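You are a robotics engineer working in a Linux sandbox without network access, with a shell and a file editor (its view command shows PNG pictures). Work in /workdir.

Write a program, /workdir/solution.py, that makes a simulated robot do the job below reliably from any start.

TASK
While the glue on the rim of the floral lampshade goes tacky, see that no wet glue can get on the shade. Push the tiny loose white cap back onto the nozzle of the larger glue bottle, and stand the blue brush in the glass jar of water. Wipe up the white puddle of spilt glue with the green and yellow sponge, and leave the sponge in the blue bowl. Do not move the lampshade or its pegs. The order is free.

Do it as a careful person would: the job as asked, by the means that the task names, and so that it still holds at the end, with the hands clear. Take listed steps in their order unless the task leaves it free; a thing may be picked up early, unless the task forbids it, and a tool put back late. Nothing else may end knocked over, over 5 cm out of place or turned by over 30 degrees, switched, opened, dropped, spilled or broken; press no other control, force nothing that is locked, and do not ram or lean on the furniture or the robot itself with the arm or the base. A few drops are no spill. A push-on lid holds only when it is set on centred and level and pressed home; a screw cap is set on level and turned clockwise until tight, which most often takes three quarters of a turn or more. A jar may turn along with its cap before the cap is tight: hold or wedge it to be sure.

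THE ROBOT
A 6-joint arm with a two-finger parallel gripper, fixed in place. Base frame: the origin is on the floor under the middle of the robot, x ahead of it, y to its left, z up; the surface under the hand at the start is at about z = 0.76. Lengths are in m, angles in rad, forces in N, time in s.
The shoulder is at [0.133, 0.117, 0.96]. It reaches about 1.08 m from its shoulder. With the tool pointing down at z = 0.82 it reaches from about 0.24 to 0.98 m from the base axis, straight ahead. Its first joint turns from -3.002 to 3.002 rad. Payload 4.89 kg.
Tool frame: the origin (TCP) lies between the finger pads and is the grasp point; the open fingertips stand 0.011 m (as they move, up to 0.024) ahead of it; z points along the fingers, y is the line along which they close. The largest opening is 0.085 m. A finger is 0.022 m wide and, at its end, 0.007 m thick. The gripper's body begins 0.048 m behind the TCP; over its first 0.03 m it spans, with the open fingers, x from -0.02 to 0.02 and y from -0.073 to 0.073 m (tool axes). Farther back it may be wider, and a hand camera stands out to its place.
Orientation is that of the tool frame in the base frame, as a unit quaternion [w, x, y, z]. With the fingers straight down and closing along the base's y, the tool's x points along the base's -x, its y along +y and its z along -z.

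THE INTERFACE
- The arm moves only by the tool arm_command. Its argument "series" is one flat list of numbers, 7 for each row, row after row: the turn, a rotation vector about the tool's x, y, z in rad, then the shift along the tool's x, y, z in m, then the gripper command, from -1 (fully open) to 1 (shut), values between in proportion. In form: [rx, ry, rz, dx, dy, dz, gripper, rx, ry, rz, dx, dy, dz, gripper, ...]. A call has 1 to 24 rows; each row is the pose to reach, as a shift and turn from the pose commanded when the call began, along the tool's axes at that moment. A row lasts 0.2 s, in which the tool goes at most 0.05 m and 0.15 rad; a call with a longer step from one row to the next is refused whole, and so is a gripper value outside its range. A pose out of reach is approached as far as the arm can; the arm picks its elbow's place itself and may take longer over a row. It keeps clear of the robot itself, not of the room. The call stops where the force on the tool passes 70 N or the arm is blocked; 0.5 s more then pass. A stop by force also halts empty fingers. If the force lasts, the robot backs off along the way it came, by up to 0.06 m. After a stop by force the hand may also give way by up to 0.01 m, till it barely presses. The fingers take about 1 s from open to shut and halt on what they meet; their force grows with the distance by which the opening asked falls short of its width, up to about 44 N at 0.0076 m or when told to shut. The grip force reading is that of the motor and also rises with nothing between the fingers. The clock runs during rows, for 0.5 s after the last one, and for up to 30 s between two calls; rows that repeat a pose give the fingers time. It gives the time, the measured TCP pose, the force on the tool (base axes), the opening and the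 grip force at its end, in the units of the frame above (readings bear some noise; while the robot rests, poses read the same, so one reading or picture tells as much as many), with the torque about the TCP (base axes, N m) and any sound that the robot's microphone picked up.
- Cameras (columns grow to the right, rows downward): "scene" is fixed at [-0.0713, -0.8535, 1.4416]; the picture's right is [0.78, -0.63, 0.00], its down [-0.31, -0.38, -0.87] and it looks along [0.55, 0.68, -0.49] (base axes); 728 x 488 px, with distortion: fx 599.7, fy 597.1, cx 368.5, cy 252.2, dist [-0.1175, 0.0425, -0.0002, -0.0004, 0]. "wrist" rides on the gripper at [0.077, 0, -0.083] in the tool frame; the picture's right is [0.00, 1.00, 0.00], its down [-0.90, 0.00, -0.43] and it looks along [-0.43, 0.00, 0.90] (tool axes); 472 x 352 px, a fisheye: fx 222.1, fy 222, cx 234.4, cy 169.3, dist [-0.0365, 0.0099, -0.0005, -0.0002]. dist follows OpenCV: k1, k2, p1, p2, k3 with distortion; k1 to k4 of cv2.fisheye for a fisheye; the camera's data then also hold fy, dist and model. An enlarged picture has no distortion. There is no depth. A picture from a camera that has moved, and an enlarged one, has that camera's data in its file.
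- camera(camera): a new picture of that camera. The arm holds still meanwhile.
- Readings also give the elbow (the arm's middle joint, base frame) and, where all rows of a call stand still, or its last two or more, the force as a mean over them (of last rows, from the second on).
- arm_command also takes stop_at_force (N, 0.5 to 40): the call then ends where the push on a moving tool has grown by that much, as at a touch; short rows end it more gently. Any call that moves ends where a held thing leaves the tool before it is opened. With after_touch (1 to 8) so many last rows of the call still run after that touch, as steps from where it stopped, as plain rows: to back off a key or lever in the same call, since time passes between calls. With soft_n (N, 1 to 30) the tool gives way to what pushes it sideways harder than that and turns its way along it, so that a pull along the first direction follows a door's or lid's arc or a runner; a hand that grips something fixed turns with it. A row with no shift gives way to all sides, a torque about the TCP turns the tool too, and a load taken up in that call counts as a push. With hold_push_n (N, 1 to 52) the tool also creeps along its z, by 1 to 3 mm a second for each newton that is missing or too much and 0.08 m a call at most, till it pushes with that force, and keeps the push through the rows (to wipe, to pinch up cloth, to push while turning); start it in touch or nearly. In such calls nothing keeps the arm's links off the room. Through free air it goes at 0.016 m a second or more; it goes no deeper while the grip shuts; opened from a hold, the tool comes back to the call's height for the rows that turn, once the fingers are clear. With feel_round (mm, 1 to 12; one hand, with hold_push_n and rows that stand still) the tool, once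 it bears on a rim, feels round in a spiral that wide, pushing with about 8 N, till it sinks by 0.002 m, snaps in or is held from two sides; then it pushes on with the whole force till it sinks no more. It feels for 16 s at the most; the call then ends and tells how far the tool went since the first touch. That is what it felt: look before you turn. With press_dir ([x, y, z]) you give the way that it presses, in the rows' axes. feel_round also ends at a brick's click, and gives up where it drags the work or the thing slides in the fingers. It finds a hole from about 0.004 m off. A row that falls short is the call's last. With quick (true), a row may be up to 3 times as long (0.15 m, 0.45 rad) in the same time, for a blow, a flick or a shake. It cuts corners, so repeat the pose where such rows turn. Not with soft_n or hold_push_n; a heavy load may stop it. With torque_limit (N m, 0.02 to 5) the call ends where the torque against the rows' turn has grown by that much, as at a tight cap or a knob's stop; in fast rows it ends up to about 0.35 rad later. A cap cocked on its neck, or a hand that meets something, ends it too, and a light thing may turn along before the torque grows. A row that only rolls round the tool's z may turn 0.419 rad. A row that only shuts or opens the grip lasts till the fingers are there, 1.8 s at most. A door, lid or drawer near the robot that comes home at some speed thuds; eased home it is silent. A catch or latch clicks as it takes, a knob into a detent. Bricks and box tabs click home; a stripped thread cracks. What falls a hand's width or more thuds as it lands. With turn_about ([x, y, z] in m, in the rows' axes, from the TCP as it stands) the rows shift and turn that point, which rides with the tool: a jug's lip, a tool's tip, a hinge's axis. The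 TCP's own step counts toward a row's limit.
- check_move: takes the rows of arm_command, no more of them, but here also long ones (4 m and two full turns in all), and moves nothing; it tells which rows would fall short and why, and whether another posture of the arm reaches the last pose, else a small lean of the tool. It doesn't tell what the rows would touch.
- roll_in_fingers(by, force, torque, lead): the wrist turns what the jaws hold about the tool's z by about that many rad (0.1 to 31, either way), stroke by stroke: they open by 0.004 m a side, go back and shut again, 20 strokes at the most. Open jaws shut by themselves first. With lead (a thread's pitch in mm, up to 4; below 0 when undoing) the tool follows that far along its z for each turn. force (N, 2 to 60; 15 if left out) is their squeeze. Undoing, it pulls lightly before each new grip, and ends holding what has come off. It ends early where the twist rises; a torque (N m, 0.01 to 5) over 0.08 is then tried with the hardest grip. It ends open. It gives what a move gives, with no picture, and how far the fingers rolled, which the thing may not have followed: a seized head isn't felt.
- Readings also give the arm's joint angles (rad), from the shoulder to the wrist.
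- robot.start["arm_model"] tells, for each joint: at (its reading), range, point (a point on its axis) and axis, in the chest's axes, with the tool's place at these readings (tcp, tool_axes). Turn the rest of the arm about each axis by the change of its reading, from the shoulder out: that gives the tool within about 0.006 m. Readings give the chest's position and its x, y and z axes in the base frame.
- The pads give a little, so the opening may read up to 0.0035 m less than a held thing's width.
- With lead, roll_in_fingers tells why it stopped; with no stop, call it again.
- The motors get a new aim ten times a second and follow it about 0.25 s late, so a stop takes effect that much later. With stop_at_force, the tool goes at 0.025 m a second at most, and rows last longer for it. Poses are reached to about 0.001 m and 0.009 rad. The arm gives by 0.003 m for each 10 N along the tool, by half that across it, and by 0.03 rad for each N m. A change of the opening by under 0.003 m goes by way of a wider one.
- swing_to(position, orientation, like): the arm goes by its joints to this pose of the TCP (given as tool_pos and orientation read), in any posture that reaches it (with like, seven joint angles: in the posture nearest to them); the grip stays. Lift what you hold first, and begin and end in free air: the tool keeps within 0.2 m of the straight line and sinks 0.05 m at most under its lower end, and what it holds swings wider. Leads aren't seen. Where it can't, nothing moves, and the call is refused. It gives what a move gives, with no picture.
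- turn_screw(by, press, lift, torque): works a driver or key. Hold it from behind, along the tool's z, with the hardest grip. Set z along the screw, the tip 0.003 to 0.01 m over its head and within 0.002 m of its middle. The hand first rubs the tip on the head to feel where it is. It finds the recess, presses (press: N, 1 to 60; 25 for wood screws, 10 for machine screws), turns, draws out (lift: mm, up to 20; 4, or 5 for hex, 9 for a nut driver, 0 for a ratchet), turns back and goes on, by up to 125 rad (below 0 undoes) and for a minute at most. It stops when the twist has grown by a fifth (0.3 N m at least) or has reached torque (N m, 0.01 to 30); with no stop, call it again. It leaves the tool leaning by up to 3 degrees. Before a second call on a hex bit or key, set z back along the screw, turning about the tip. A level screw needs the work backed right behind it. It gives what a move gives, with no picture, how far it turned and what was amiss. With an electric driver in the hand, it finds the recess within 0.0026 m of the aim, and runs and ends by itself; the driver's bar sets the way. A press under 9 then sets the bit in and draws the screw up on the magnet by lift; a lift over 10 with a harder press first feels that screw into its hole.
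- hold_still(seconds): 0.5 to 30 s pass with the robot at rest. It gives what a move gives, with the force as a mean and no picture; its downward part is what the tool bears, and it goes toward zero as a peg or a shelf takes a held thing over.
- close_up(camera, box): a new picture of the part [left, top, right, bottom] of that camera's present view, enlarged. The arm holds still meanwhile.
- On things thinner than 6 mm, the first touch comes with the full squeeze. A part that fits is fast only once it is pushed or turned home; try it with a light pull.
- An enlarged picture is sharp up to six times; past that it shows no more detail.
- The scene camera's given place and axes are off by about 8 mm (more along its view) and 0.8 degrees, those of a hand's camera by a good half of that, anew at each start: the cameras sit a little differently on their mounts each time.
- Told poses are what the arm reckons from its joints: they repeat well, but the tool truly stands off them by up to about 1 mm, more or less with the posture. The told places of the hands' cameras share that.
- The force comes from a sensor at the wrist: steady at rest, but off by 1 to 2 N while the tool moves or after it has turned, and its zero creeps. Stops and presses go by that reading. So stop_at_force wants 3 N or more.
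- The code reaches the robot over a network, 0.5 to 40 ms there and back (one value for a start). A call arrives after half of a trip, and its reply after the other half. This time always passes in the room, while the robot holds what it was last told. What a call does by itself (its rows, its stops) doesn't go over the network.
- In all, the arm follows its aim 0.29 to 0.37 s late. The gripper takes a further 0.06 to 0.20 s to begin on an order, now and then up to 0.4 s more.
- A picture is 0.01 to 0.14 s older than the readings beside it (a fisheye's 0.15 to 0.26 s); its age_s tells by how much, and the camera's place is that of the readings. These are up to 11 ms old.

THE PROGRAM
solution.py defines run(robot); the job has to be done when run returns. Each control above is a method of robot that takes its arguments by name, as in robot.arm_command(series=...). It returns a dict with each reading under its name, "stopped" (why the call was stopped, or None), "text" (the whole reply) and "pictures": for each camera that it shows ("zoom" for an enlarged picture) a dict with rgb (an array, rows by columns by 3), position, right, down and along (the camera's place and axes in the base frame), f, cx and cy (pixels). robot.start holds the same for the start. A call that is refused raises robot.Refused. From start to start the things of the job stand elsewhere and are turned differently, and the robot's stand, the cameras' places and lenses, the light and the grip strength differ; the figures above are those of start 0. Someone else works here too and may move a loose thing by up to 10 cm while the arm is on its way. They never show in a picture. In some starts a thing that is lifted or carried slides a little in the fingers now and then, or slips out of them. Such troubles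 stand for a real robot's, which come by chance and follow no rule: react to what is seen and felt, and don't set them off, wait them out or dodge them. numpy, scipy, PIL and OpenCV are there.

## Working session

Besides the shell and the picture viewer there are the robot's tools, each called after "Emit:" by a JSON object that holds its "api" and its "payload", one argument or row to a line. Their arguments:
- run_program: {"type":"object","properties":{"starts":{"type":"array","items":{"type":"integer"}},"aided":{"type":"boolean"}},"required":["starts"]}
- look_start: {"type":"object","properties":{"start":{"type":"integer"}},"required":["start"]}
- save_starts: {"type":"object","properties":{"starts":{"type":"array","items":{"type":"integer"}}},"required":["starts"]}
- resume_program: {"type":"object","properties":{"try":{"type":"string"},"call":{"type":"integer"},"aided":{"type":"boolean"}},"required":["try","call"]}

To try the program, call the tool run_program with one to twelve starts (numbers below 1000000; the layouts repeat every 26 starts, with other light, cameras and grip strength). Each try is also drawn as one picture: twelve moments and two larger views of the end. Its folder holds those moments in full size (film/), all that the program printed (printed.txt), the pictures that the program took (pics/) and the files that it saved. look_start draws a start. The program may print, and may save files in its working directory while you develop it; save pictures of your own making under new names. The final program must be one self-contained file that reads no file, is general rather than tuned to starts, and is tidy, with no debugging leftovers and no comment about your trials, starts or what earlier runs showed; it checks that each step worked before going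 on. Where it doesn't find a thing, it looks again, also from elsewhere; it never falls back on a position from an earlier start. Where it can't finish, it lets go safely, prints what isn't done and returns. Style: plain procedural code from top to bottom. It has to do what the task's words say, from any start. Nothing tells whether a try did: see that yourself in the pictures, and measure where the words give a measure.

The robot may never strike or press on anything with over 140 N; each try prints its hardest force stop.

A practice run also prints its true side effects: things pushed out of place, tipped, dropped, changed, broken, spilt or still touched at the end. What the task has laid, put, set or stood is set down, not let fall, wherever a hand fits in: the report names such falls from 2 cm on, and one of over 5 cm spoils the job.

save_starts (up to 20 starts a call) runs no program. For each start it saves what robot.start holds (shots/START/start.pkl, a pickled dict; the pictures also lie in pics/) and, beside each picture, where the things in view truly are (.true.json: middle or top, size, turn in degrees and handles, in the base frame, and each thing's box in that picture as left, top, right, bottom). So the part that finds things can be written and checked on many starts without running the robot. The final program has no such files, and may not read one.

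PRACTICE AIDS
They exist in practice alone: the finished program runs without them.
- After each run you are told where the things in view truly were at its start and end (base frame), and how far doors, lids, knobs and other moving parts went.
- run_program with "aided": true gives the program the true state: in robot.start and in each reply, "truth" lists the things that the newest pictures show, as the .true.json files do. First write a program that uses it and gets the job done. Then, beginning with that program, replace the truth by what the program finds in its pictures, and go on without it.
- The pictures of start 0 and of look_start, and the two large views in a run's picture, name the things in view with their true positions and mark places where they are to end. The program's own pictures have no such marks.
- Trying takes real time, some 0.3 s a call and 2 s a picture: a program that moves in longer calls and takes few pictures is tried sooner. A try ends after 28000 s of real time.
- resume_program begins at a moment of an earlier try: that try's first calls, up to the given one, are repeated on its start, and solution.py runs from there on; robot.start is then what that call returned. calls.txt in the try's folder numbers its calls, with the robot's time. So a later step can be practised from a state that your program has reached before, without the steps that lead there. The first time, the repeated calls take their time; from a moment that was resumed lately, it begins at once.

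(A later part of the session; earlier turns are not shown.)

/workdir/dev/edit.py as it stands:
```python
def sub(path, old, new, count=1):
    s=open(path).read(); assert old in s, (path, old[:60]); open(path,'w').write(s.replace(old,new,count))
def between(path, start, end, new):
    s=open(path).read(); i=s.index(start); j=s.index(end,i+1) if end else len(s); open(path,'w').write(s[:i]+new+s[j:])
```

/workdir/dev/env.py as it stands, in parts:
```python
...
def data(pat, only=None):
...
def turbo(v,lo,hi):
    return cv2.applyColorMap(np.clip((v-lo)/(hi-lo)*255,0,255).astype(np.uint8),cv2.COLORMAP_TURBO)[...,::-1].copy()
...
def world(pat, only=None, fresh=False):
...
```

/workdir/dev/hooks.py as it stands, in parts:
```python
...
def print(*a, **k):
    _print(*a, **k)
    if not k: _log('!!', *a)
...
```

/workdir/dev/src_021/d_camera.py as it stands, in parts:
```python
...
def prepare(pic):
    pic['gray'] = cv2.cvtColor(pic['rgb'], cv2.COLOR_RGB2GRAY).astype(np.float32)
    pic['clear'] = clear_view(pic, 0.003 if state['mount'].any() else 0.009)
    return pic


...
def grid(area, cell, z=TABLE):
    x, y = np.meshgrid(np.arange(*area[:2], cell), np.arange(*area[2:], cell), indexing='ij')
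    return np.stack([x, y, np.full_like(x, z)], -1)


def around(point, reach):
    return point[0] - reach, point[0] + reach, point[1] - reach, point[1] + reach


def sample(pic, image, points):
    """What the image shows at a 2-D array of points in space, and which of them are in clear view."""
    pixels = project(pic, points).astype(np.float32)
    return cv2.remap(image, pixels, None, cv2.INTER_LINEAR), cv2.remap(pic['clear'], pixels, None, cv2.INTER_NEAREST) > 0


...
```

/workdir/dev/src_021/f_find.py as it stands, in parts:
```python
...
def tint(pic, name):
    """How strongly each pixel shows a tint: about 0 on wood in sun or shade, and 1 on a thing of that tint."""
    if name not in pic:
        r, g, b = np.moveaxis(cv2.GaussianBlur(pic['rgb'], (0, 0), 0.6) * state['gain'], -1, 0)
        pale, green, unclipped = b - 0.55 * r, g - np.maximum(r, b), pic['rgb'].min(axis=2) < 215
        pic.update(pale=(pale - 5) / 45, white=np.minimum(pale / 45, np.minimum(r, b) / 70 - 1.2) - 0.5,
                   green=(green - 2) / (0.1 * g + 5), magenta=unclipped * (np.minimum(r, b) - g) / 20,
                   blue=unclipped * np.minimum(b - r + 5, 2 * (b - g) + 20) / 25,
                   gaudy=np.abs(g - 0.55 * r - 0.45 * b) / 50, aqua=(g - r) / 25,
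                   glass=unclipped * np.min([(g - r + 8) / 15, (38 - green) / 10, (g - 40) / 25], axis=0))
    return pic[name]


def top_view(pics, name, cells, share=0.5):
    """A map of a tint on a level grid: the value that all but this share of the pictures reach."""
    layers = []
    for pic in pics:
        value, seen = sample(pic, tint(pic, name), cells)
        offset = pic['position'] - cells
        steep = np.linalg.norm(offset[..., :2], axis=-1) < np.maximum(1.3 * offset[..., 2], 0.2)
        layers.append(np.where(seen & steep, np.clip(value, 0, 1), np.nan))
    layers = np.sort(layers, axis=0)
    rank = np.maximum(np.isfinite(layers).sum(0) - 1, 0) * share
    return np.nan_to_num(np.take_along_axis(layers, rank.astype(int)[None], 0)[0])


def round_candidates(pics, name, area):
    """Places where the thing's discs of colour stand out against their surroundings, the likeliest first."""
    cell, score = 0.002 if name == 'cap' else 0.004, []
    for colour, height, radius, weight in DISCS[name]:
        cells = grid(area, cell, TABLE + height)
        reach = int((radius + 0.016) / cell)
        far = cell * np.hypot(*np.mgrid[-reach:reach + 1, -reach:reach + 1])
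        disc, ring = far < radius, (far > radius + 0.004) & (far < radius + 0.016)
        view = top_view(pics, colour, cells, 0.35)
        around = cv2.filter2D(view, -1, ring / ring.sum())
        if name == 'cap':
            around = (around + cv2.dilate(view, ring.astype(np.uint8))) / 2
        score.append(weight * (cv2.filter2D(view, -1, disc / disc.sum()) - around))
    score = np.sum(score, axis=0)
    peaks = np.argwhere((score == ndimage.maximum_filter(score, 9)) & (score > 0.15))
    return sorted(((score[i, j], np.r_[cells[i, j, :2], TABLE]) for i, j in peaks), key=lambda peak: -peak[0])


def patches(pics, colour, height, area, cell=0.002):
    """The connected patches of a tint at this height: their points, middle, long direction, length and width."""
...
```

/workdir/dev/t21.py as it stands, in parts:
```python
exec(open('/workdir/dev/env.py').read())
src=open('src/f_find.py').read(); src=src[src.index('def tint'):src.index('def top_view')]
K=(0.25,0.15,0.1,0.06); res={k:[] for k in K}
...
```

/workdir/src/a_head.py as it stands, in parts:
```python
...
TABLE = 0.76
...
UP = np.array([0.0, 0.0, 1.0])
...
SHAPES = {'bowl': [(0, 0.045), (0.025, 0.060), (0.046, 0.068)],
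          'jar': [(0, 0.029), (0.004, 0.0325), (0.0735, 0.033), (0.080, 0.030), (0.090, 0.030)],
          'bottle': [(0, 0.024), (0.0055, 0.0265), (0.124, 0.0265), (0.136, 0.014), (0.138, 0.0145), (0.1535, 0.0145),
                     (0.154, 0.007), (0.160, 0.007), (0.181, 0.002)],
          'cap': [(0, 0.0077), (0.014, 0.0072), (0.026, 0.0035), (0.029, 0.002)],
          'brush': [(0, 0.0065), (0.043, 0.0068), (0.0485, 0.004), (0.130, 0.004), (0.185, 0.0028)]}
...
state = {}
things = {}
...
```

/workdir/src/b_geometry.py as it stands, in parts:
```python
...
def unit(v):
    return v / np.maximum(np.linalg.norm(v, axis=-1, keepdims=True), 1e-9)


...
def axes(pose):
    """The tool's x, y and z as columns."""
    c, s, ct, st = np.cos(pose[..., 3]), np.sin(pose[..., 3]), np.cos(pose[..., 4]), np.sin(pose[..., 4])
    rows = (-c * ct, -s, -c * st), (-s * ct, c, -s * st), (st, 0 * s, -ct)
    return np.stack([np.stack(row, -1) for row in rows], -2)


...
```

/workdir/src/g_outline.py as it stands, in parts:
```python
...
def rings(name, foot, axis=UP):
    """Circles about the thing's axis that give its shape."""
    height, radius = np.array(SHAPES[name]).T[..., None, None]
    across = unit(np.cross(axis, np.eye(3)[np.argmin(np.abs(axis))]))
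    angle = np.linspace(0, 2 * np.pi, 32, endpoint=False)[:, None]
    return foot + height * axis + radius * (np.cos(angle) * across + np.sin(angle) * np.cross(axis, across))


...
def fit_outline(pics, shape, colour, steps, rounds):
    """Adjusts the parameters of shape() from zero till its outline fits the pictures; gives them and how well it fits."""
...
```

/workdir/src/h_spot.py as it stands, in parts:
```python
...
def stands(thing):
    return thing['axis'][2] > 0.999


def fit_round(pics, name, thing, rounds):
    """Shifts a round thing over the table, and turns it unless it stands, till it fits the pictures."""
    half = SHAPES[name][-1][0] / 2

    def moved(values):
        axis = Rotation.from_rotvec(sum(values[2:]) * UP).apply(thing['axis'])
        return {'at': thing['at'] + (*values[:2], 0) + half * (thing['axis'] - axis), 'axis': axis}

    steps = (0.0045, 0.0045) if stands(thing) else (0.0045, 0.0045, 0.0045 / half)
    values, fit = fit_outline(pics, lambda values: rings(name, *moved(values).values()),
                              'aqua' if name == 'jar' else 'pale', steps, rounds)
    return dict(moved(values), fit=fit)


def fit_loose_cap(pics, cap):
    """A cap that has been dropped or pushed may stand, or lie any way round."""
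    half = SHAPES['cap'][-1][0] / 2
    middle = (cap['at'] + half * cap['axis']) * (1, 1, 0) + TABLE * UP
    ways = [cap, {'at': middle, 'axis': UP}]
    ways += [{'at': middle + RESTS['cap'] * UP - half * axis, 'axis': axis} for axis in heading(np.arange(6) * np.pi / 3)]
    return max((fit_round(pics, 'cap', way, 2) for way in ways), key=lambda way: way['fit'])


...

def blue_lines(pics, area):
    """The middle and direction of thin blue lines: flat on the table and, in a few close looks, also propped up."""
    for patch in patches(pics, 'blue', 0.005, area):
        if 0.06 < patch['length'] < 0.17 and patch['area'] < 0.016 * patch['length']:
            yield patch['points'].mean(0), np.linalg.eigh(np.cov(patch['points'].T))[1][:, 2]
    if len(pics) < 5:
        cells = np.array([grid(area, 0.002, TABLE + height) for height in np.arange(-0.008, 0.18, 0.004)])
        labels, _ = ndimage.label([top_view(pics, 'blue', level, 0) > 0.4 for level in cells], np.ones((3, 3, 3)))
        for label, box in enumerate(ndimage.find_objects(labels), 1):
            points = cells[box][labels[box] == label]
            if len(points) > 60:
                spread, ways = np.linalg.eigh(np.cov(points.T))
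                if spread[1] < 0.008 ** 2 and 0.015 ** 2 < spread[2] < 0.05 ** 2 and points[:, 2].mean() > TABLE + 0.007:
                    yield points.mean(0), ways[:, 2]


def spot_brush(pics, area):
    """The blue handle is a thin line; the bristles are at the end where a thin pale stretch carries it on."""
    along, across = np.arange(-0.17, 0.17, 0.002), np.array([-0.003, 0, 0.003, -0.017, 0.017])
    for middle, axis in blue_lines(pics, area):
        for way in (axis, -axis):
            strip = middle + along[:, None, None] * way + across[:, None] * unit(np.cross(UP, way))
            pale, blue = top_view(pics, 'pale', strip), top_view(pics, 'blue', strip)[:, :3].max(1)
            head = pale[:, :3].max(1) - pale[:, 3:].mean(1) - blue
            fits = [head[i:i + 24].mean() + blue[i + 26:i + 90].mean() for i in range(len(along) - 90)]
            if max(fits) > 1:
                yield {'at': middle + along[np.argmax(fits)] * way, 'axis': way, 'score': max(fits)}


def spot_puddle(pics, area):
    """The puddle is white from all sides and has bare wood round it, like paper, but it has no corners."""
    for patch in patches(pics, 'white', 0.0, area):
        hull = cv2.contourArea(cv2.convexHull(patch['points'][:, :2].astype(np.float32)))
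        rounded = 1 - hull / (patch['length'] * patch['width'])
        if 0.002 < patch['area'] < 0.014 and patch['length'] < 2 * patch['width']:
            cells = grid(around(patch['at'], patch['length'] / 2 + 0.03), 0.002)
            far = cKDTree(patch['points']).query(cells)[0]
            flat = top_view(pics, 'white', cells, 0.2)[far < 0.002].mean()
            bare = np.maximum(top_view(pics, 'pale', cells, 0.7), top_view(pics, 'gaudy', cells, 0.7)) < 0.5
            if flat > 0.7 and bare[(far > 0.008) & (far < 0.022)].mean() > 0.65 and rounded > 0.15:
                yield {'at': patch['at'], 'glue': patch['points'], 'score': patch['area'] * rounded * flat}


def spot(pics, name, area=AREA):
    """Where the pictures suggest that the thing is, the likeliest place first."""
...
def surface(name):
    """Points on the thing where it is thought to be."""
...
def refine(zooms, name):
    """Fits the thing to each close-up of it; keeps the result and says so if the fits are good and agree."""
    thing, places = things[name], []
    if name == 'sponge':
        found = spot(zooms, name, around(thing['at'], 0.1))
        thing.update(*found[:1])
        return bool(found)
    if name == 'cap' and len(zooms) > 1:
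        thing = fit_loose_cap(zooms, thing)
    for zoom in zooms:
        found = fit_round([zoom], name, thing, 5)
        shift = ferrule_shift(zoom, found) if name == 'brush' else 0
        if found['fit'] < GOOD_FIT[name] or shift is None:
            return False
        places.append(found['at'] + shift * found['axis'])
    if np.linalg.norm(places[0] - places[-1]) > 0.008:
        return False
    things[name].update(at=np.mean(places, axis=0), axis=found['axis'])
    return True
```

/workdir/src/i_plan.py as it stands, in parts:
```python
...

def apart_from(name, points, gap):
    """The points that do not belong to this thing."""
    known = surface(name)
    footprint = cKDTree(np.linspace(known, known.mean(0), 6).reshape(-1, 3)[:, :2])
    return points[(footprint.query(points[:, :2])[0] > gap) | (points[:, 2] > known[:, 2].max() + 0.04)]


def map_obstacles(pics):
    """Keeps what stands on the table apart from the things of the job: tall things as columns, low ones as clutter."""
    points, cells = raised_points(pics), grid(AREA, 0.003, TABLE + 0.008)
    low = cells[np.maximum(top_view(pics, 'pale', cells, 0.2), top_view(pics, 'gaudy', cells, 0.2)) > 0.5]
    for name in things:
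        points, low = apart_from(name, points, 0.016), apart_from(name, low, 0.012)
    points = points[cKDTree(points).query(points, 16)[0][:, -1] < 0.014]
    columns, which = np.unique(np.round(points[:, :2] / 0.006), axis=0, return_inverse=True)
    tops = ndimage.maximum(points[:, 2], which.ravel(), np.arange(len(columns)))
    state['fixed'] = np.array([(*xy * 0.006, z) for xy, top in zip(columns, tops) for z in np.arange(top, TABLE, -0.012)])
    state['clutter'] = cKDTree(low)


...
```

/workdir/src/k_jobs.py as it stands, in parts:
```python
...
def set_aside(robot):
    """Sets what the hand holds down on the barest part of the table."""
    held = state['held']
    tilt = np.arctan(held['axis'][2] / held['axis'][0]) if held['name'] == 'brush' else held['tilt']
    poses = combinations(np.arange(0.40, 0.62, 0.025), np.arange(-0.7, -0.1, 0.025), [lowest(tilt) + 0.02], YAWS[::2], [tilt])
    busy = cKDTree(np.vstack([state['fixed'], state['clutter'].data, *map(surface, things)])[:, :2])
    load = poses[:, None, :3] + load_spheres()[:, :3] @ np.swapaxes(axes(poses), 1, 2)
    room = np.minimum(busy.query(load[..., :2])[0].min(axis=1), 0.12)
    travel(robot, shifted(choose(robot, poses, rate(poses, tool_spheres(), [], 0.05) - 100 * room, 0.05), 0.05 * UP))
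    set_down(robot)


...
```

View /workdir/dev/m.png

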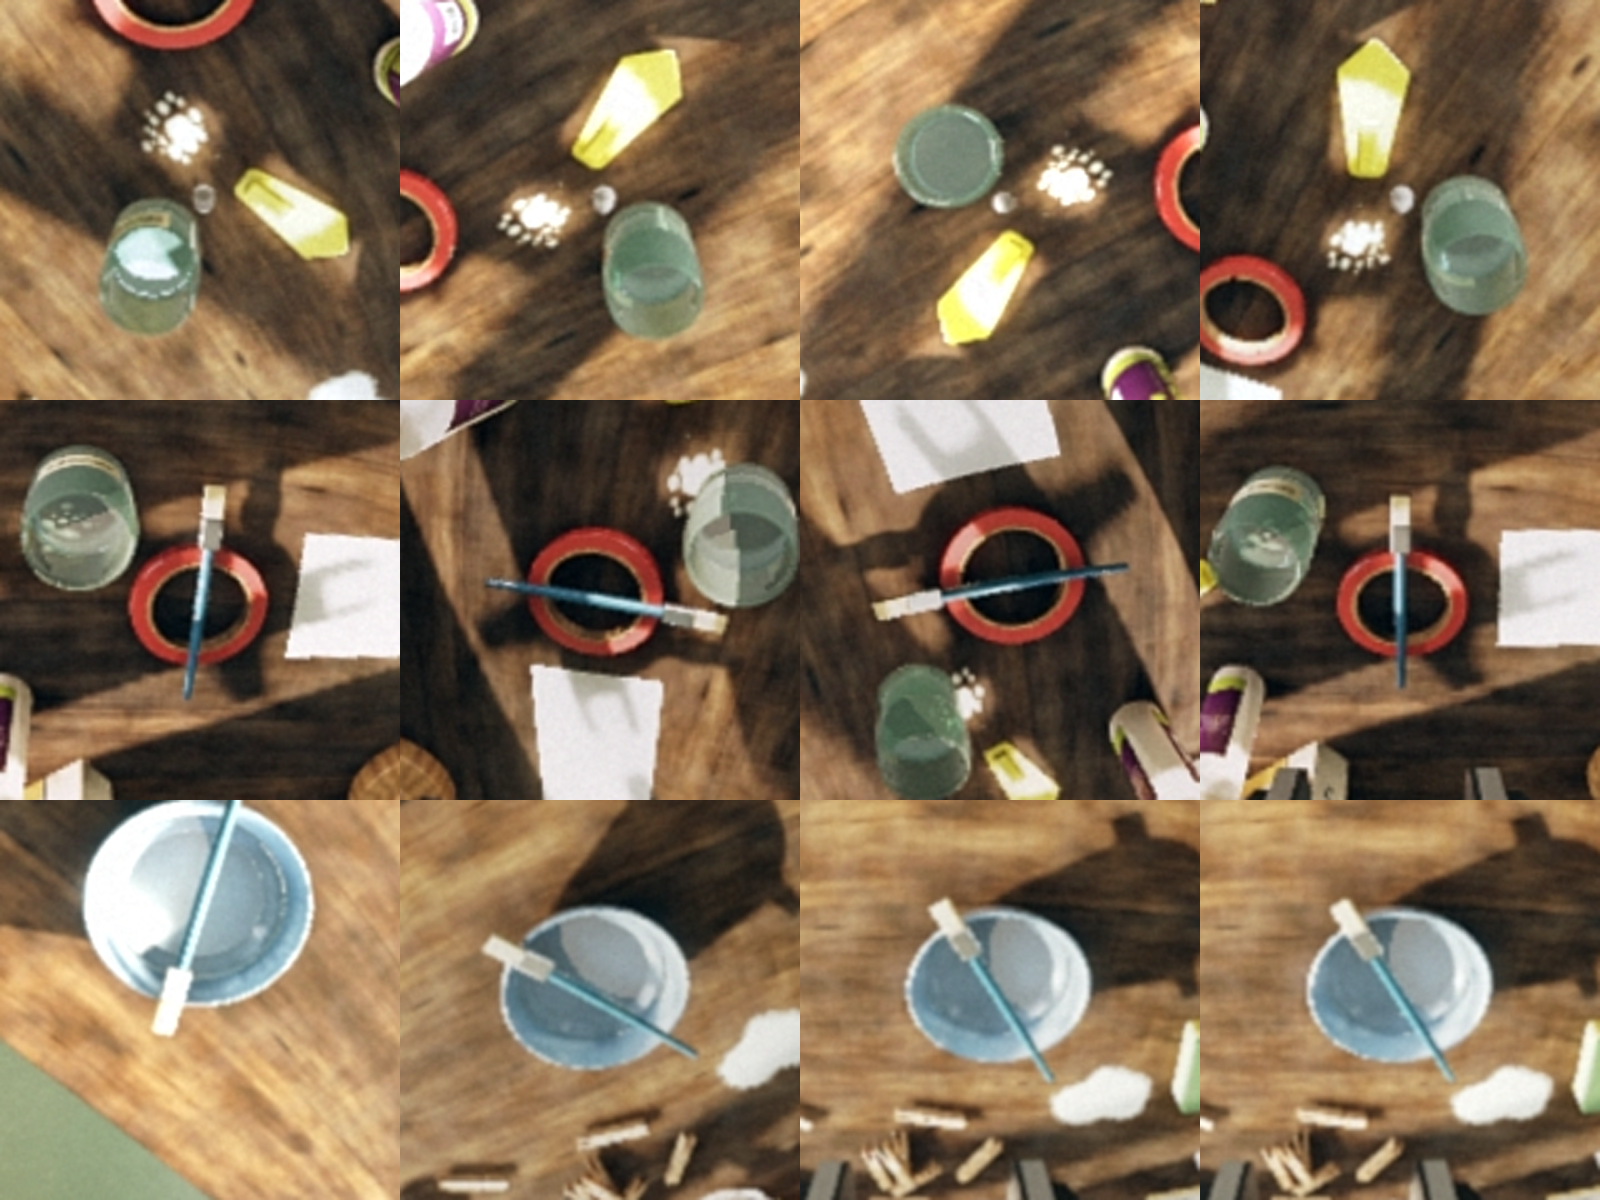

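```bash
cd /workdir; cat > dev/t32.py <<'E'
exec(open('/workdir/dev/env.py').read())
def triples(D,dist=0.36):
    ph=D['photos']; out=[]
    for i in range(len(ph)-2):
        aim=np.array([p['pose'][:3]+axes(p['pose'])@(0.04,0,dist-0.083) for p in ph[i:i+3]])
        if np.ptp(aim,axis=0).max()<0.012 and abs(aim[0,2]-TABLE-0.05)<0.01 and not any(p['held'] for p in ph[i:i+3]): out.append((i,aim.mean(0),[prepare(dict(p)) for p in ph[i:i+3]]))
    return out
if __name__=='__main__' and len(sys.argv)==1:
  ims=[]
  for r in ('027_start14','027_start11'):
   for s,D in world('runs/'+r):
    i,aim,pics=triples(D)[0]; t=pics[0]['truth']['glue brush']; c=np.array(t['centre']); print(s,i,aim,t)
    for p in pics:
        tint(p,'aqua'); p['thin']=cv2.morphologyEx(p['aqua'],cv2.MORPH_TOPHAT,np.ones((11,11)))
    cells=grid(around(c,0.12),0.001,c[2])
    ims.append(np.hstack([turbo(top_view(pics,n,cells,sh),0,1) for n in ('blue','thin','pale') for sh in (0,0.5)]))
    ims.append(np.hstack([turbo(sample(p,p[n],cells)[0],0,1.5) for n in ('blue','thin') for p in pics]))
    print(list(blue_lines(pics,around(aim,0.22))))
  cv2.imwrite('dev/m.png',np.vstack(ims)[...,::-1])
E
python3 dev/t32.py
```

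```text
14 5 [ 0.54741056 -0.18122135  0.81088669] {'name': 'glue brush', 'centre': [0.642, -0.181, 0.776], 'size': [0.185, 0.014, 0.008], 'yaw': -180.0, 'tilt': 1, 'foot_top_z': [0.771, 0.78]}
[]
11 5 [ 0.36158738 -0.8150322   0.81155269] {'name': 'glue brush', 'centre': [0.445, -0.769, 0.81], 'size': [0.185, 0.014, 0.008], 'yaw': -149.0, 'tilt': 0, 'foot_top_z': [0.806, 0.815]}
[]
```

View /workdir/dev/m.png

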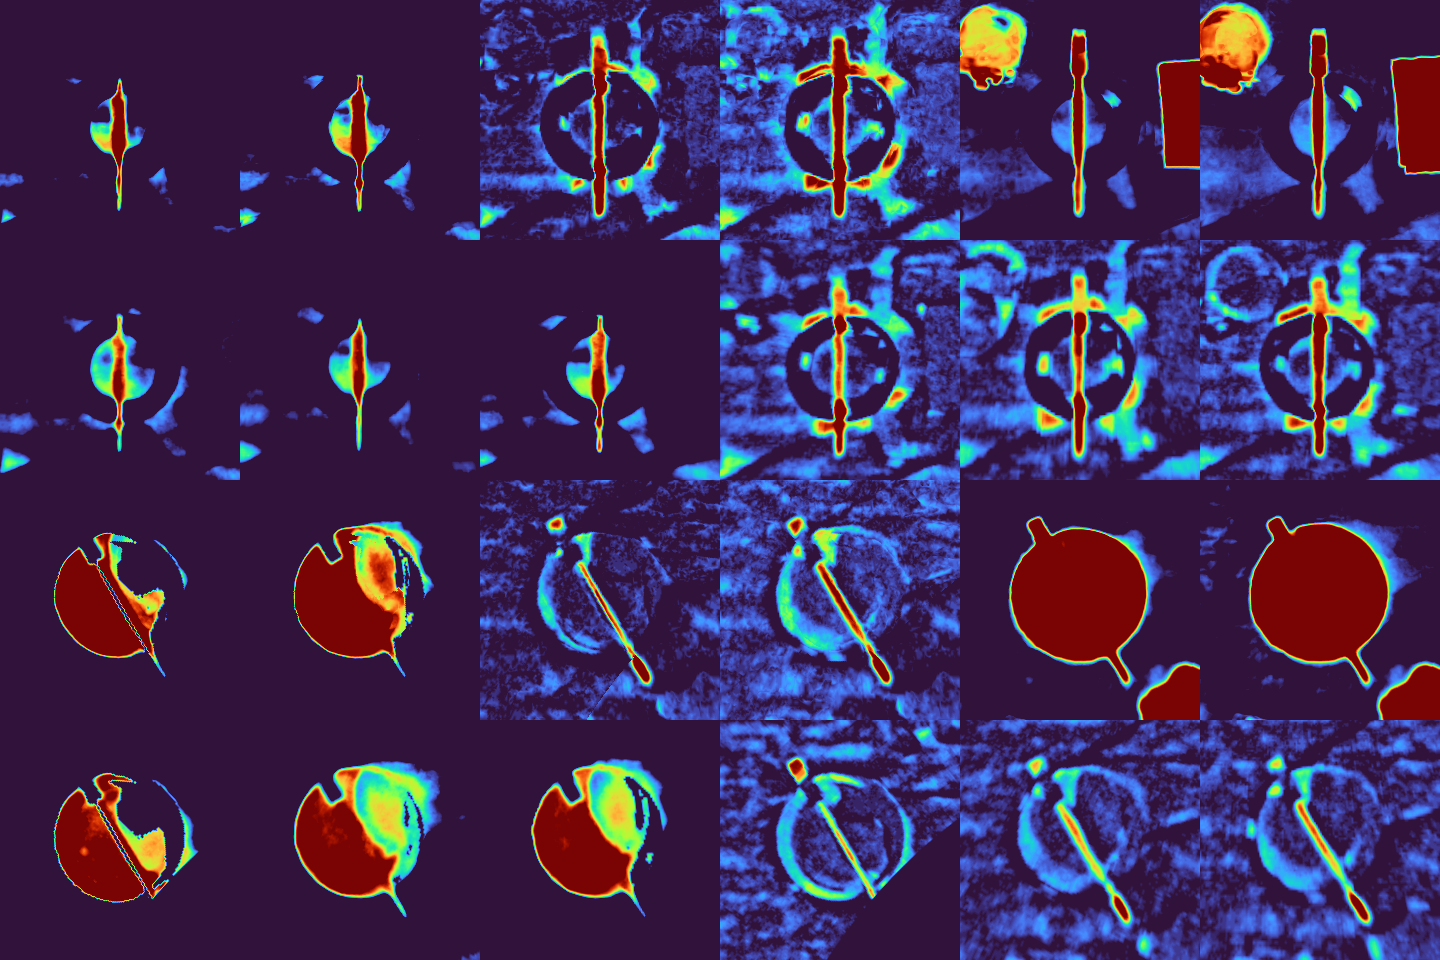

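```bash
cd /workdir; python3 - <<'E'
import sys; sys.path.insert(0,'dev')
from edit import *
sub('src/f_find.py',"""    return pic[name]
""","""        pic['handle'] = np.minimum(cv2.morphologyEx(pic['aqua'], cv2.MORPH_TOPHAT, np.ones((11, 11))), 2 * pic['aqua'])
    return pic[name]
""")
between('src/h_spot.py',"def blue_lines","def spot_brush",'''def handle_in_space(pics, area, heights):
    """The middle and the direction of the longest thin blue line that all the pictures show; None if there is none."""
    cells = np.array([grid(area, 0.002, TABLE + height) for height in heights])
    points = cells[np.array([top_view(pics, 'handle', level, 0) for level in cells]) > 0.45]
    best, longest = None, 8
    for a, b in np.random.default_rng(0).choice(points, (300, 2)) if len(points) else ():
        along = (points - a) @ unit(b - a)
        near = np.linalg.norm(points - a - np.outer(along, unit(b - a)), axis=1) < 0.005
        near &= np.abs(along - np.median(along[near])) < 0.09
        length = len(np.unique(along[near] // 0.005))
        if length > longest:
            best, longest = points[near], length
    return None if best is None else (best.mean(0), np.linalg.eigh(np.cov(best.T))[1][:, 2])


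def blue_lines(pics, area):
    """The middle and direction of thin blue lines: flat on the table or else, in a few close looks, propped up."""
    lines = [(patch['points'].mean(0), np.linalg.eigh(np.cov(patch['points'].T))[1][:, 2])
             for patch in patches(pics, 'blue', 0.005, area)
             if 0.06 < patch['length'] < 0.17 and patch['area'] < 0.016 * patch['length']]
    propped = len(pics) < 5 and handle_in_space(pics, area, np.arange(-0.008, 0.18, 0.004))
    return [propped] if propped and propped[0][2] > TABLE + 0.008 else lines


''')
E
cat > dev/t33.py <<'E'
import sys; sys.argv.append('x')
exec(open('/workdir/dev/t32.py').read())
for r in ('020_start*','021_start*','027_start14','027_start11','027_start15'):
  for s,D in world('runs/'+r):
    for i,aim,pics in triples(D)[:4]:
        t=pics[0]['truth'].get('glue brush')
        if not t: continue
        c=np.array(t['centre'])
        t0=time.time(); h=handle_in_space(pics,around(aim,0.22),np.arange(-0.008,0.18,0.004)); t1=time.time()-t0
        g=spot(pics,'brush',around(aim,0.22))
        print(r[:3],s,i,'dist %.2f'%np.linalg.norm((aim-c)[:2]),c,t['yaw'],t['tilt'],'line',h and (h[0].round(3),h[1].round(2)),'%.1fs'%t1,[(round(x['score'],2),((x['at']+0.0925*x['axis']-c)*1000).round(0).tolist()) for x in g])
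E
python3 dev/t33.py | sed 's/np.float32//g;s/array//g'
```

```text
020 16 13 dist 0.35 [ 0.413 -0.244  0.764] -70.0 0 line (([ 0.522, -0.243,  0.885]), ([-0.7 ,  0.14, -0.7 ])) 1.5s [((1.62), [135.0, -4.0, 148.0])]
020 17 18 dist 0.21 [ 0.571 -0.257  0.764] 138.0 0 line (([ 0.589, -0.274,  0.761]), ([-0.73,  0.68, -0.  ])) 1.3s [((1.89), [0.0, 0.0, 1.0])]
020 18 24 dist 0.09 [ 0.394 -0.358  0.764] 68.0 0 line (([ 0.389, -0.364,  0.767]), ([-0.36, -0.93, -0.07])) 1.2s [((1.96), [-2.0, 1.0, 1.0]), ((1.05), [-17.0, -37.0, 1.0])]
020 19 21 dist 0.32 [ 0.333 -0.216  0.764] 78.0 0 line (([ 0.798, -0.236,  0.913]), ([-0.71, -0.06,  0.7 ])) 1.2s []
020 19 69 dist 0.32 [ 0.333 -0.216  0.764] 78.0 0 line (([ 0.388, -0.282,  0.885]), ([-0.26,  0.63, -0.73])) 1.2s [((1.26), [38.0, -24.0, 74.0]), ((1.02), [52.0, -57.0, 111.0])]
020 19 117 dist 0.32 [ 0.333 -0.216  0.764] 78.0 0 line (([ 0.42 , -0.234,  0.861]), ([-0.48,  0.61, -0.63])) 1.2s [((1.8), [67.0, 8.0, 70.0]), ((1.14), [90.0, -21.0, 100.0])]
020 20 15 dist 0.28 [ 0.465 -0.296  0.764] -72.0 0 line (([ 0.502, -0.505,  0.83 ]), ([-0.17, -0.41, -0.9 ])) 1.5s []
020 20 28 dist 0.15 [ 0.495 -0.234  0.764] -63.0 0 line (([ 0.484, -0.219,  0.764]), ([-0.46,  0.89,  0.  ])) 1.1s [((1.25), [0.0, -1.0, 1.0]), ((1.01), [-23.0, 44.0, 1.0])]
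020 21 2 dist 0.41 [ 0.236 -0.259  0.764] 108.0 0 line (([ 0.677, -0.728,  0.865]), ([-0.68,  0.35,  0.64])) 1.2s []
021 8 13 dist 0.36 [ 0.442 -0.173  0.764] -97.0 0 line (([ 0.594, -0.371,  0.921]), ([-0.61, -0.42, -0.67])) 1.4s []
021 8 31 dist 0.10 [ 0.548 -0.318  0.764] 90.0 180 line (([ 0.548, -0.332,  0.763]), ([-0.02,  1.  ,  0.08])) 1.1s [((1.34), [0.0, -30.0, 1.0]), ((1.32), [0.0, 1.0, 1.0])]
021 9 2 dist 0.36 [ 0.301 -0.412  0.764] 125.0 0 line (([ 0.401, -0.579,  0.795]), ([-0.5 , -0.06, -0.86])) 1.3s []
021 9 35 dist 0.39 [ 0.301 -0.412  0.764] 125.0 0 line (([ 0.856, -0.532,  0.895]), ([-0.76, -0.1 ,  0.64])) 1.0s []
027 14 5 dist 0.09 [ 0.642 -0.181  0.776] -180.0 1 line (([ 0.657, -0.182,  0.773]), ([-1.  ,  0.01, -0.01])) 1.4s [((1.87), [5.0, -1.0, -3.0]), ((1.02), [42.0, -1.0, -3.0])]
027 14 39 dist 0.09 [ 0.642 -0.181  0.776] -180.0 1 line (([ 0.651, -0.182,  0.773]), ([-1.  , -0.03, -0.01])) 1.3s [((1.94), [5.0, -1.0, -3.0]), ((1.04), [44.0, -0.0, -3.0])]
027 14 73 dist 0.09 [ 0.642 -0.181  0.776] -180.0 1 line (([ 0.659, -0.183,  0.772]), ([-1.  , -0.  , -0.01])) 1.7s [((1.88), [5.0, -2.0, -4.0]), ((1.02), [40.0, -2.0, -3.0])]
027 14 107 dist 0.09 [ 0.642 -0.181  0.776] -180.0 1 line (([ 0.659, -0.183,  0.773]), ([-1.  , -0.01, -0.01])) 1.5s [((1.94), [5.0, -2.0, -4.0]), ((1.03), [44.0, -2.0, -3.0])]
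027 11 5 dist 0.10 [ 0.445 -0.769  0.81 ] -149.0 0 line (([ 0.482, -0.616,  0.888]), ([-0.69, -0.3 ,  0.66])) 1.9s []
027 11 39 dist 0.10 [ 0.445 -0.769  0.81 ] -149.0 0 line (([ 0.493, -0.627,  0.868]), ([-0.67, -0.42,  0.62])) 1.4s []
027 11 73 dist 0.10 [ 0.445 -0.769  0.81 ] -149.0 0 line (([ 0.5  , -0.623,  0.862]), ([-0.67, -0.42,  0.62])) 1.4s []
027 11 109 dist 0.10 [ 0.445 -0.769  0.81 ] -149.0 0 line (([ 0.495, -0.626,  0.865]), ([-0.66, -0.42,  0.63])) 1.3s []
027 15 5 dist 0.12 [ 0.353 -0.142  0.764] -179.0 0 line (([ 0.379, -0.139,  0.758]), ([-0.99, -0.06,  0.09])) 1.3s [((1.97), [0.0, 2.0, 1.0]), ((1.0), [53.0, 2.0, 1.0])]
027 15 15 dist 0.09 [ 0.559 -0.32   0.854] -164.0 6 line (([ 0.586, -0.314,  0.855]), ([-0.96, -0.26,  0.06])) 1.1s [((1.86), [2.0, -0.0, 2.0]), ((1.05), [46.0, 12.0, -1.0])]
```

```bash
cd /workdir; python3 - <<'E'
import sys; sys.path.insert(0,'dev')
from edit import *
between('src/f_find.py',"def top_view","    layers = []",'''def top_view(pics, name, cells, share=0.5, least=1):
    """A map of a tint on a level grid: the value that all but this share of the pictures reach, where `least` see it."""
''')
between('src/f_find.py',"    layers = np.sort(layers, axis=0)","\n\ndef round_c","""    layers, count = np.sort(layers, axis=0), np.isfinite(layers).sum(0)
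    rank = (np.maximum(count - 1, 0) * share).astype(int)
    return np.where(count >= least, np.take_along_axis(layers, rank[None], 0)[0], np.float32(0))
""")
sub('src/h_spot.py',"top_view(pics, 'handle', level, 0)","top_view(pics, 'handle', level, 0, 3)")
E
python3 dev/t33.py | sed 's/np.float32//g;s/array//g' | cut -c1-200
```

```text
020 16 13 dist 0.35 [ 0.413 -0.244  0.764] -70.0 0 line None 1.2s []
020 17 18 dist 0.21 [ 0.571 -0.257  0.764] 138.0 0 line (([ 0.589, -0.274,  0.764]), ([-0.74,  0.68,  0.  ])) 1.1s [((1.89), [0.0, 0.0, 1.0])]
020 18 24 dist 0.09 [ 0.394 -0.358  0.764] 68.0 0 line (([ 0.39 , -0.366,  0.76 ]), ([-0.39, -0.92, -0.  ])) 1.1s [((1.96), [-2.0, 1.0, 1.0]), ((1.05), [-17.0, -37.0, 1.0])]
020 19 21 dist 0.32 [ 0.333 -0.216  0.764] 78.0 0 line None 1.0s []
020 19 69 dist 0.32 [ 0.333 -0.216  0.764] 78.0 0 line None 1.0s []
020 19 117 dist 0.32 [ 0.333 -0.216  0.764] 78.0 0 line None 1.0s []
020 20 15 dist 0.28 [ 0.465 -0.296  0.764] -72.0 0 line None 1.1s []
020 20 28 dist 0.15 [ 0.495 -0.234  0.764] -63.0 0 line (([ 0.437, -0.53 ,  0.807]), ([-0.98,  0.11, -0.16])) 1.1s []
020 21 2 dist 0.41 [ 0.236 -0.259  0.764] 108.0 0 line (([ 0.723, -0.65 ,  0.82 ]), ([-0.21,  0.43,  0.88])) 1.2s []
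021 8 13 dist 0.36 [ 0.442 -0.173  0.764] -97.0 0 line None 1.2s []
021 8 31 dist 0.10 [ 0.548 -0.318  0.764] 90.0 180 line (([ 0.548, -0.33 ,  0.762]), ([-0.01,  1.  ,  0.07])) 1.1s [((1.34), [0.0, -30.0, 1.0]), ((1.32), [0.0, 1.0, 1.0])]
021 9 2 dist 0.36 [ 0.301 -0.412  0.764] 125.0 0 line None 1.2s []
021 9 35 dist 0.39 [ 0.301 -0.412  0.764] 125.0 0 line None 1.1s []
027 14 5 dist 0.09 [ 0.642 -0.181  0.776] -180.0 1 line (([ 0.657, -0.182,  0.773]), ([-1.  ,  0.01, -0.01])) 1.3s [((1.87), [5.0, -1.0, -3.0]), ((1.02), [42.0, -1.0, -3.0])]
027 14 39 dist 0.09 [ 0.642 -0.181  0.776] -180.0 1 line (([ 0.655, -0.182,  0.779]), ([-1.  ,  0.02,  0.01])) 1.0s [((1.88), [1.0, -1.0, 3.0]), ((1.09), [36.0, -1.0, 3.0])]
027 14 73 dist 0.09 [ 0.642 -0.181  0.776] -180.0 1 line (([ 0.661, -0.182,  0.776]), ([-1.  ,  0.03,  0.06])) 1.1s [((1.9), [5.0, -0.0, 1.0]), ((1.05), [40.0, -1.0, -1.0])]
027 14 107 dist 0.09 [ 0.642 -0.181  0.776] -180.0 1 line (([ 0.658, -0.182,  0.777]), ([-1.  ,  0.01,  0.05])) 1.1s [((1.9), [2.0, -0.0, 2.0]), ((1.07), [43.0, -1.0, -0.0])]
027 11 5 dist 0.10 [ 0.445 -0.769  0.81 ] -149.0 0 line (([ 0.456, -0.762,  0.809]), ([-0.88, -0.48, -0.07])) 1.3s [((1.38), [12.0, 8.0, -1.0]), ((1.29), [-21.0, -9.0, -4.0])]
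027 11 39 dist 0.10 [ 0.445 -0.769  0.81 ] -149.0 0 line (([ 0.453, -0.766,  0.799]), ([-0.87, -0.47,  0.15])) 1.2s [((1.45), [-2.0, -3.0, -10.0]), ((1.18), [33.0, 17.0, -16.0])]
027 11 73 dist 0.10 [ 0.445 -0.769  0.81 ] -149.0 0 line (([ 0.456, -0.761,  0.813]), ([-0.87, -0.46,  0.18])) 1.2s [((1.39), [-10.0, -3.0, 7.0]), ((1.17), [29.0, 18.0, -1.0])]
027 11 109 dist 0.10 [ 0.445 -0.769  0.81 ] -149.0 0 line (([ 0.454, -0.761,  0.813]), ([-0.9 , -0.4 ,  0.17])) 1.2s [((1.33), [19.0, 12.0, 1.0]), ((1.25), [-20.0, -5.0, 8.0])]
027 15 5 dist 0.12 [ 0.353 -0.142  0.764] -179.0 0 line (([ 0.356, -0.14 ,  0.766]), ([-1.  ,  0.02, -0.06])) 1.3s [((1.97), [0.0, 2.0, 1.0]), ((1.0), [53.0, 2.0, 1.0])]
027 15 15 dist 0.09 [ 0.559 -0.32   0.854] -164.0 6 line (([ 0.58 , -0.315,  0.855]), ([-0.96, -0.26,  0.  ])) 1.1s [((1.88), [-0.0, -1.0, 1.0]), ((1.06), [45.0, 11.0, 1.0])]
```

```bash
cd /workdir; python3 - <<'E'
import sys; sys.path.insert(0,'dev')
from edit import *
between('src/h_spot.py',"def blue_lines","def spot_puddle",'''def blue_lines(pics, area):
    """The middle, direction and tint of thin blue lines: flat on the table and, in a few close looks, also propped up."""
    for patch in patches(pics, 'blue', 0.005, area):
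        if 0.06 < patch['length'] < 0.17 and patch['area'] < 0.016 * patch['length']:
            yield patch['points'].mean(0), np.linalg.eigh(np.cov(patch['points'].T))[1][:, 2], 'blue'
    propped = len(pics) < 5 and handle_in_space(pics, area, np.arange(-0.008, 0.18, 0.004))
    if propped and propped[0][2] > TABLE + 0.009:
        yield *propped, 'handle'


def spot_brush(pics, area):
    """The blue handle is a thin line; the bristles are at the end where a thin pale stretch carries it on."""
    along, across = np.arange(-0.17, 0.17, 0.002), np.array([-0.003, 0, 0.003, -0.017, 0.017])
    for middle, axis, colour in blue_lines(pics, area):
        for way in (axis, -axis):
            strip = middle + along[:, None, None] * way + across[:, None] * unit(np.cross(UP, way))
            pale, blue = top_view(pics, 'pale', strip), top_view(pics, colour, strip)[:, :3].max(1)
            head = pale[:, :3].max(1) - pale[:, 3:].mean(1) - blue
            fits = [head[i:i + 24].mean() + blue[i + 26:i + 90].mean() for i in range(len(along) - 90)]
            if max(fits) > 1:
                yield {'at': middle + along[np.argmax(fits)] * way, 'axis': way, 'score': max(fits)}


''')
between('src/h_spot.py',"def fit_round","def fit_loose_cap",'''def fit_round(pics, name, thing, rounds, aloft=False):
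    """Shifts a round thing till it fits the pictures; turns it unless it stands, and lifts and tips it if it is aloft."""
    half = SHAPES[name][-1][0] / 2

    def moved(values):
        x, y, turn, z, tip = np.pad(values, (0, 5 - len(values)))
        axis = unit(Rotation.from_rotvec(turn / half * UP).apply(thing['axis']) + tip / half * UP)
        return {'at': thing['at'] + (x, y, z) + half * (thing['axis'] - axis), 'axis': axis}

    steps = np.full(5 if aloft else 2 if stands(thing) else 3, 0.0045)
    values, fit = fit_outline(pics, lambda values: rings(name, *moved(values).values()),
                              'aqua' if name == 'jar' else 'pale', steps, rounds)
    return dict(moved(values), fit=fit)


''')
sub('src/h_spot.py',"""        thing = fit_loose_cap(zooms, thing)
""","""        thing = fit_loose_cap(zooms, thing)
    if name == 'brush' and len(zooms) > 1 and surface(name)[:, 2].max() > TABLE + 0.014:
        thing = fit_round(zooms, name, thing, 4, aloft=True)
""")
E
python3 dev/t33.py | sed 's/np.float32//g;s/array//g' | cut -c1-200 | grep -v "None"; sed -n '/def round_candidates/,/^def patches/p' src/f_find.py | head -5
```

```text
020 17 18 dist 0.21 [ 0.571 -0.257  0.764] 138.0 0 line (([ 0.589, -0.274,  0.764]), ([-0.74,  0.68,  0.  ])) 1.0s [((1.89), [0.0, 0.0, 1.0])]
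020 18 24 dist 0.09 [ 0.394 -0.358  0.764] 68.0 0 line (([ 0.39 , -0.366,  0.76 ]), ([-0.39, -0.92, -0.  ])) 1.0s [((1.96), [-2.0, 1.0, 1.0]), ((1.05), [-17.0, -37.0, 1.0])]
020 20 28 dist 0.15 [ 0.495 -0.234  0.764] -63.0 0 line (([ 0.437, -0.53 ,  0.807]), ([-0.98,  0.11, -0.16])) 1.1s [((1.25), [0.0, -1.0, 1.0]), ((1.01), [-23.0, 44.0, 1.0])]
020 21 2 dist 0.41 [ 0.236 -0.259  0.764] 108.0 0 line (([ 0.723, -0.65 ,  0.82 ]), ([-0.21,  0.43,  0.88])) 1.2s []
021 8 31 dist 0.10 [ 0.548 -0.318  0.764] 90.0 180 line (([ 0.548, -0.33 ,  0.762]), ([-0.01,  1.  ,  0.07])) 1.1s [((1.34), [0.0, -30.0, 1.0]), ((1.32), [0.0, 1.0, 1.0])]
027 14 5 dist 0.09 [ 0.642 -0.181  0.776] -180.0 1 line (([ 0.657, -0.182,  0.773]), ([-1.  ,  0.01, -0.01])) 1.3s [((1.89), [1.0, -1.0, -3.0]), ((1.06), [42.0, -1.0, -3.0])]
027 14 39 dist 0.09 [ 0.642 -0.181  0.776] -180.0 1 line (([ 0.655, -0.182,  0.779]), ([-1.  ,  0.02,  0.01])) 1.1s [((1.89), [1.0, -1.0, 3.0]), ((1.08), [38.0, -1.0, 3.0])]
027 14 73 dist 0.09 [ 0.642 -0.181  0.776] -180.0 1 line (([ 0.661, -0.182,  0.776]), ([-1.  ,  0.03,  0.06])) 1.1s [((1.93), [7.0, -0.0, 1.0]), ((1.04), [48.0, -1.0, -1.0])]
027 14 107 dist 0.09 [ 0.642 -0.181  0.776] -180.0 1 line (([ 0.658, -0.182,  0.777]), ([-1.  ,  0.01,  0.05])) 1.2s [((1.89), [2.0, -0.0, 2.0]), ((1.06), [43.0, -1.0, -0.0])]
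027 11 5 dist 0.10 [ 0.445 -0.769  0.81 ] -149.0 0 line (([ 0.456, -0.762,  0.809]), ([-0.88, -0.48, -0.07])) 1.5s [((1.21), [-3.0, 0.0, -2.0]), ((1.16), [35.0, 21.0, 1.0])]
027 11 39 dist 0.10 [ 0.445 -0.769  0.81 ] -149.0 0 line (([ 0.453, -0.766,  0.799]), ([-0.87, -0.47,  0.15])) 1.1s [((1.17), [-1.0, -2.0, -10.0])]
027 11 73 dist 0.10 [ 0.445 -0.769  0.81 ] -149.0 0 line (([ 0.456, -0.761,  0.813]), ([-0.87, -0.46,  0.18])) 1.1s [((1.27), [1.0, 3.0, 5.0])]
027 11 109 dist 0.10 [ 0.445 -0.769  0.81 ] -149.0 0 line (([ 0.454, -0.761,  0.813]), ([-0.9 , -0.4 ,  0.17])) 1.1s [((1.0), [-20.0, -5.0, 8.0])]
027 15 5 dist 0.12 [ 0.353 -0.142  0.764] -179.0 0 line (([ 0.356, -0.14 ,  0.766]), ([-1.  ,  0.02, -0.06])) 1.6s [((1.97), [0.0, 2.0, 1.0]), ((1.0), [53.0, 2.0, 1.0])]
027 15 15 dist 0.09 [ 0.559 -0.32   0.854] -164.0 6 line (([ 0.58 , -0.315,  0.855]), ([-0.96, -0.26,  0.  ])) 1.3s [((1.82), [-0.0, -1.0, 1.0]), ((1.06), [45.0, 11.0, 1.0])]
def round_candidates(pics, name, area):
    """Places where the thing's discs of colour stand out against their surroundings, the likeliest first."""
    cell, score = 0.002 if name == 'cap' else 0.004, []
    for colour, height, radius, weight in DISCS[name]:
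        cells = grid(area, cell, TABLE + height)
```

```bash
cd /workdir; python3 - <<'E'
import sys; sys.path.insert(0,'dev')
from edit import *
between('src/f_find.py',"        view = top_view(pics, colour, cells, 0.35)","    score = np.sum(score",'''        view = top_view(pics, colour, cells, 0.35)
        if name == 'cap' and 'clutter' in state:
            view *= busy_places().query(cells[..., :2], distance_upper_bound=0.01)[0] > 0.004
        beside = cv2.filter2D(view, -1, ring / ring.sum())
        if name == 'cap':
            beside = (beside + cv2.dilate(view, ring.astype(np.uint8))) / 2
        score.append(weight * (cv2.filter2D(view, -1, disc / disc.sum()) - beside))
''')
between('src/i_plan.py',"def apart_from","def map_obstacles",'''def footprint(name):
    known = surface(name)[:, :2]
    return np.linspace(known, known.mean(0), 8).reshape(-1, 2)


def busy_places():
    """A search tree of the places on the table where something is known to be."""
    return cKDTree(np.vstack([state['fixed'][:, :2], state['clutter'].data[:, :2], *map(footprint, things)]))


def apart_from(name, points, gap):
    """The points that do not belong to this thing."""
    beside = cKDTree(footprint(name)).query(points[:, :2])[0] > gap
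    return points[beside | (points[:, 2] > surface(name)[:, 2].max() + 0.04)]


''')
sub('src/k_jobs.py',"""    busy = cKDTree(np.vstack([state['fixed'], state['clutter'].data, *map(surface, things)])[:, :2])
""","")
sub('src/k_jobs.py',"busy.query(","busy_places().query(")
E
cat > dev/t34.py <<'E'
import sys; sys.argv.append('x')
exec(open('/workdir/dev/t32.py').read())
for r in ('020_start*','021_start*','027_start12'):
  for s,D in world('runs/'+r):
    things.pop('cap',None); state['last']['cap']=1
    for i,aim,pics in triples(D)[:4]:
        t=pics[0]['truth'].get('nozzle cap')
        if not t or t['centre'][2]>0.8: continue
        c=np.array(t['centre']); t0=time.time()
        g=spot(pics,'cap',around(aim,0.22))
        print(r[:3],s,i,'dist %.2f'%np.linalg.norm((aim-c)[:2]),c,t['tilt'],'%.1fs'%(time.time()-t0),[(round(float(x['score']),2),int(np.linalg.norm(x['at']+0.0145*x['axis']-c)*1000)) for x in g])
        if s==12 and i<60:
            ph=[prepare(dict(p)) for p in D['photos'][i+3:i+45] if abs(p['pose'][2]-1.16)<0.002][:28]; t0=time.time()
            g=spot(ph,'cap'); print('   whole',len(ph),'%.1fs'%(time.time()-t0),[(round(float(x['score']),2),int(np.linalg.norm(x['at']+0.0145*x['axis']-c)*1000)) for x in g])
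E
python3 dev/t34.py
```

```text
020 16 13 dist 0.00 [ 0.7   -0.45   0.774] 0 4.8s [(0.26, 1), (0.05, 234), (0.02, 255), (0.02, 281)]
020 19 21 dist 0.07 [ 0.65  -0.45   0.774] 0 6.4s [(0.37, 2), (0.06, 237), (0.05, 103), (0.04, 271), (0.04, 149)]
020 19 69 dist 0.07 [ 0.65  -0.45   0.774] 0 6.3s [(0.36, 1), (0.06, 230), (0.05, 109), (0.04, 278)]
020 19 117 dist 0.07 [ 0.65  -0.45   0.774] 0 6.7s [(0.36, 1), (0.09, 106), (0.05, 240), (0.02, 132), (0.02, 133)]
020 20 15 dist 0.01 [ 0.699 -0.448  0.774] 0 5.6s [(0.37, 1), (0.05, 286), (0.05, 127), (0.04, 289), (0.03, 264)]
020 21 2 dist 0.15 [ 0.65  -0.45   0.774] 0 6.5s [(0.58, 2), (0.06, 156), (0.04, 143), (0.03, 172), (0.03, 111)]
021 8 13 dist 0.16 [ 0.639 -0.221  0.767] 90 6.8s [(0.33, 0), (0.03, 69), (0.03, 68), (0.01, 261), (0.01, 257)]
021 8 31 dist 0.09 [ 0.639 -0.221  0.767] 90 5.1s [(0.11, 101), (0.09, 157), (0.08, 1)]
021 9 2 dist 0.20 [ 0.7   -0.45   0.774] 0 6.1s [(0.38, 1), (0.03, 253), (0.02, 253), (0.02, 237)]
021 9 35 dist 0.13 [ 0.731 -0.34   0.767] 90 6.6s [(0.36, 1), (0.14, 146), (0.03, 330), (0.02, 237), (0.02, 195)]
027 12 6 dist 0.00 [ 0.583 -0.333  0.774] 0 3.9s [(0.33, 1), (0.08, 196), (0.08, 196), (0.08, 209), (0.05, 271)]
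   whole 28 13.2s [(0.37, 1), (0.06, 549), (0.03, 619), (0.02, 632), (0.02, 589)]
027 12 51 dist 0.00 [ 0.583 -0.333  0.774] 0 5.3s [(0.38, 0), (0.08, 239), (0.05, 270), (0.04, 218), (0.02, 90)]
   whole 28 13.2s [(0.37, 1), (0.06, 555), (0.05, 655), (0.02, 596), (0.01, 573)]
027 12 96 dist 0.00 [ 0.583 -0.333  0.774] 0 5.2s [(0.32, 1), (0.08, 246), (0.04, 223), (0.04, 270), (0.01, 82)]
```

```bash
cd /workdir; python3 - <<'E'
import sys; sys.path.insert(0,'dev')
from edit import *
sub('src/f_find.py',"            view *= busy_places().query(cells[..., :2], distance_upper_bound=0.01)[0] > 0.004\n",
"            view[busy_places().query(cells[..., :2], distance_upper_bound=0.01)[0] < 0.004] *= 0.4\n")
sub('dev/t34.py',"('020_start*','021_start*','027_start12')","('021_start8','027_start12')")
E
cat >> dev/t34.py <<'E'
for r in ('020_start16','019_start3','019_start24'):
  for s,D in world('runs/'+r):
    c=things.pop('cap')['at']; map_obstacles(D['pics']); state['last']['cap']=1
    print('in clutter',s,[(round(float(x['score']),2),int(np.linalg.norm(x['at']-c)*1000)) for x in spot(D['pics'],'cap')])
E
python3 dev/t34.py
```

```text
021 8 13 dist 0.16 [ 0.639 -0.221  0.767] 90 2.0s [(0.3, 0), (0.05, 69)]
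021 8 31 dist 0.09 [ 0.639 -0.221  0.767] 90 4.5s [(0.11, 101), (0.08, 156), (0.07, 1)]
027 12 6 dist 0.00 [ 0.583 -0.333  0.774] 0 3.0s [(0.26, 1), (0.08, 196), (0.08, 196)]
   whole 28 12.4s [(0.35, 1), (0.06, 559), (0.03, 525), (0.02, 619), (0.01, 611)]
027 12 51 dist 0.00 [ 0.583 -0.333  0.774] 0 5.2s [(0.29, 0), (0.08, 239), (0.05, 216), (0.03, 269), (0.02, 90)]
   whole 28 12.7s [(0.35, 1), (0.05, 555), (0.04, 655), (0.01, 584), (0.01, 560)]
027 12 96 dist 0.00 [ 0.583 -0.333  0.774] 0 5.3s [(0.24, 1), (0.08, 246), (0.05, 228), (0.03, 270), (0.02, 83)]
in clutter 16 [(0.05, 415), (0.03, 424), (0.02, 292), (0.02, 303), (0.01, 422)]
in clutter 3 [(0.07, 419), (0.03, 378), (0.03, 413), (0.02, 302), (0.01, 432)]
in clutter 24 [(0.08, 439), (0.05, 509), (0.02, 598), (0.02, 514), (0.01, 432)]
```

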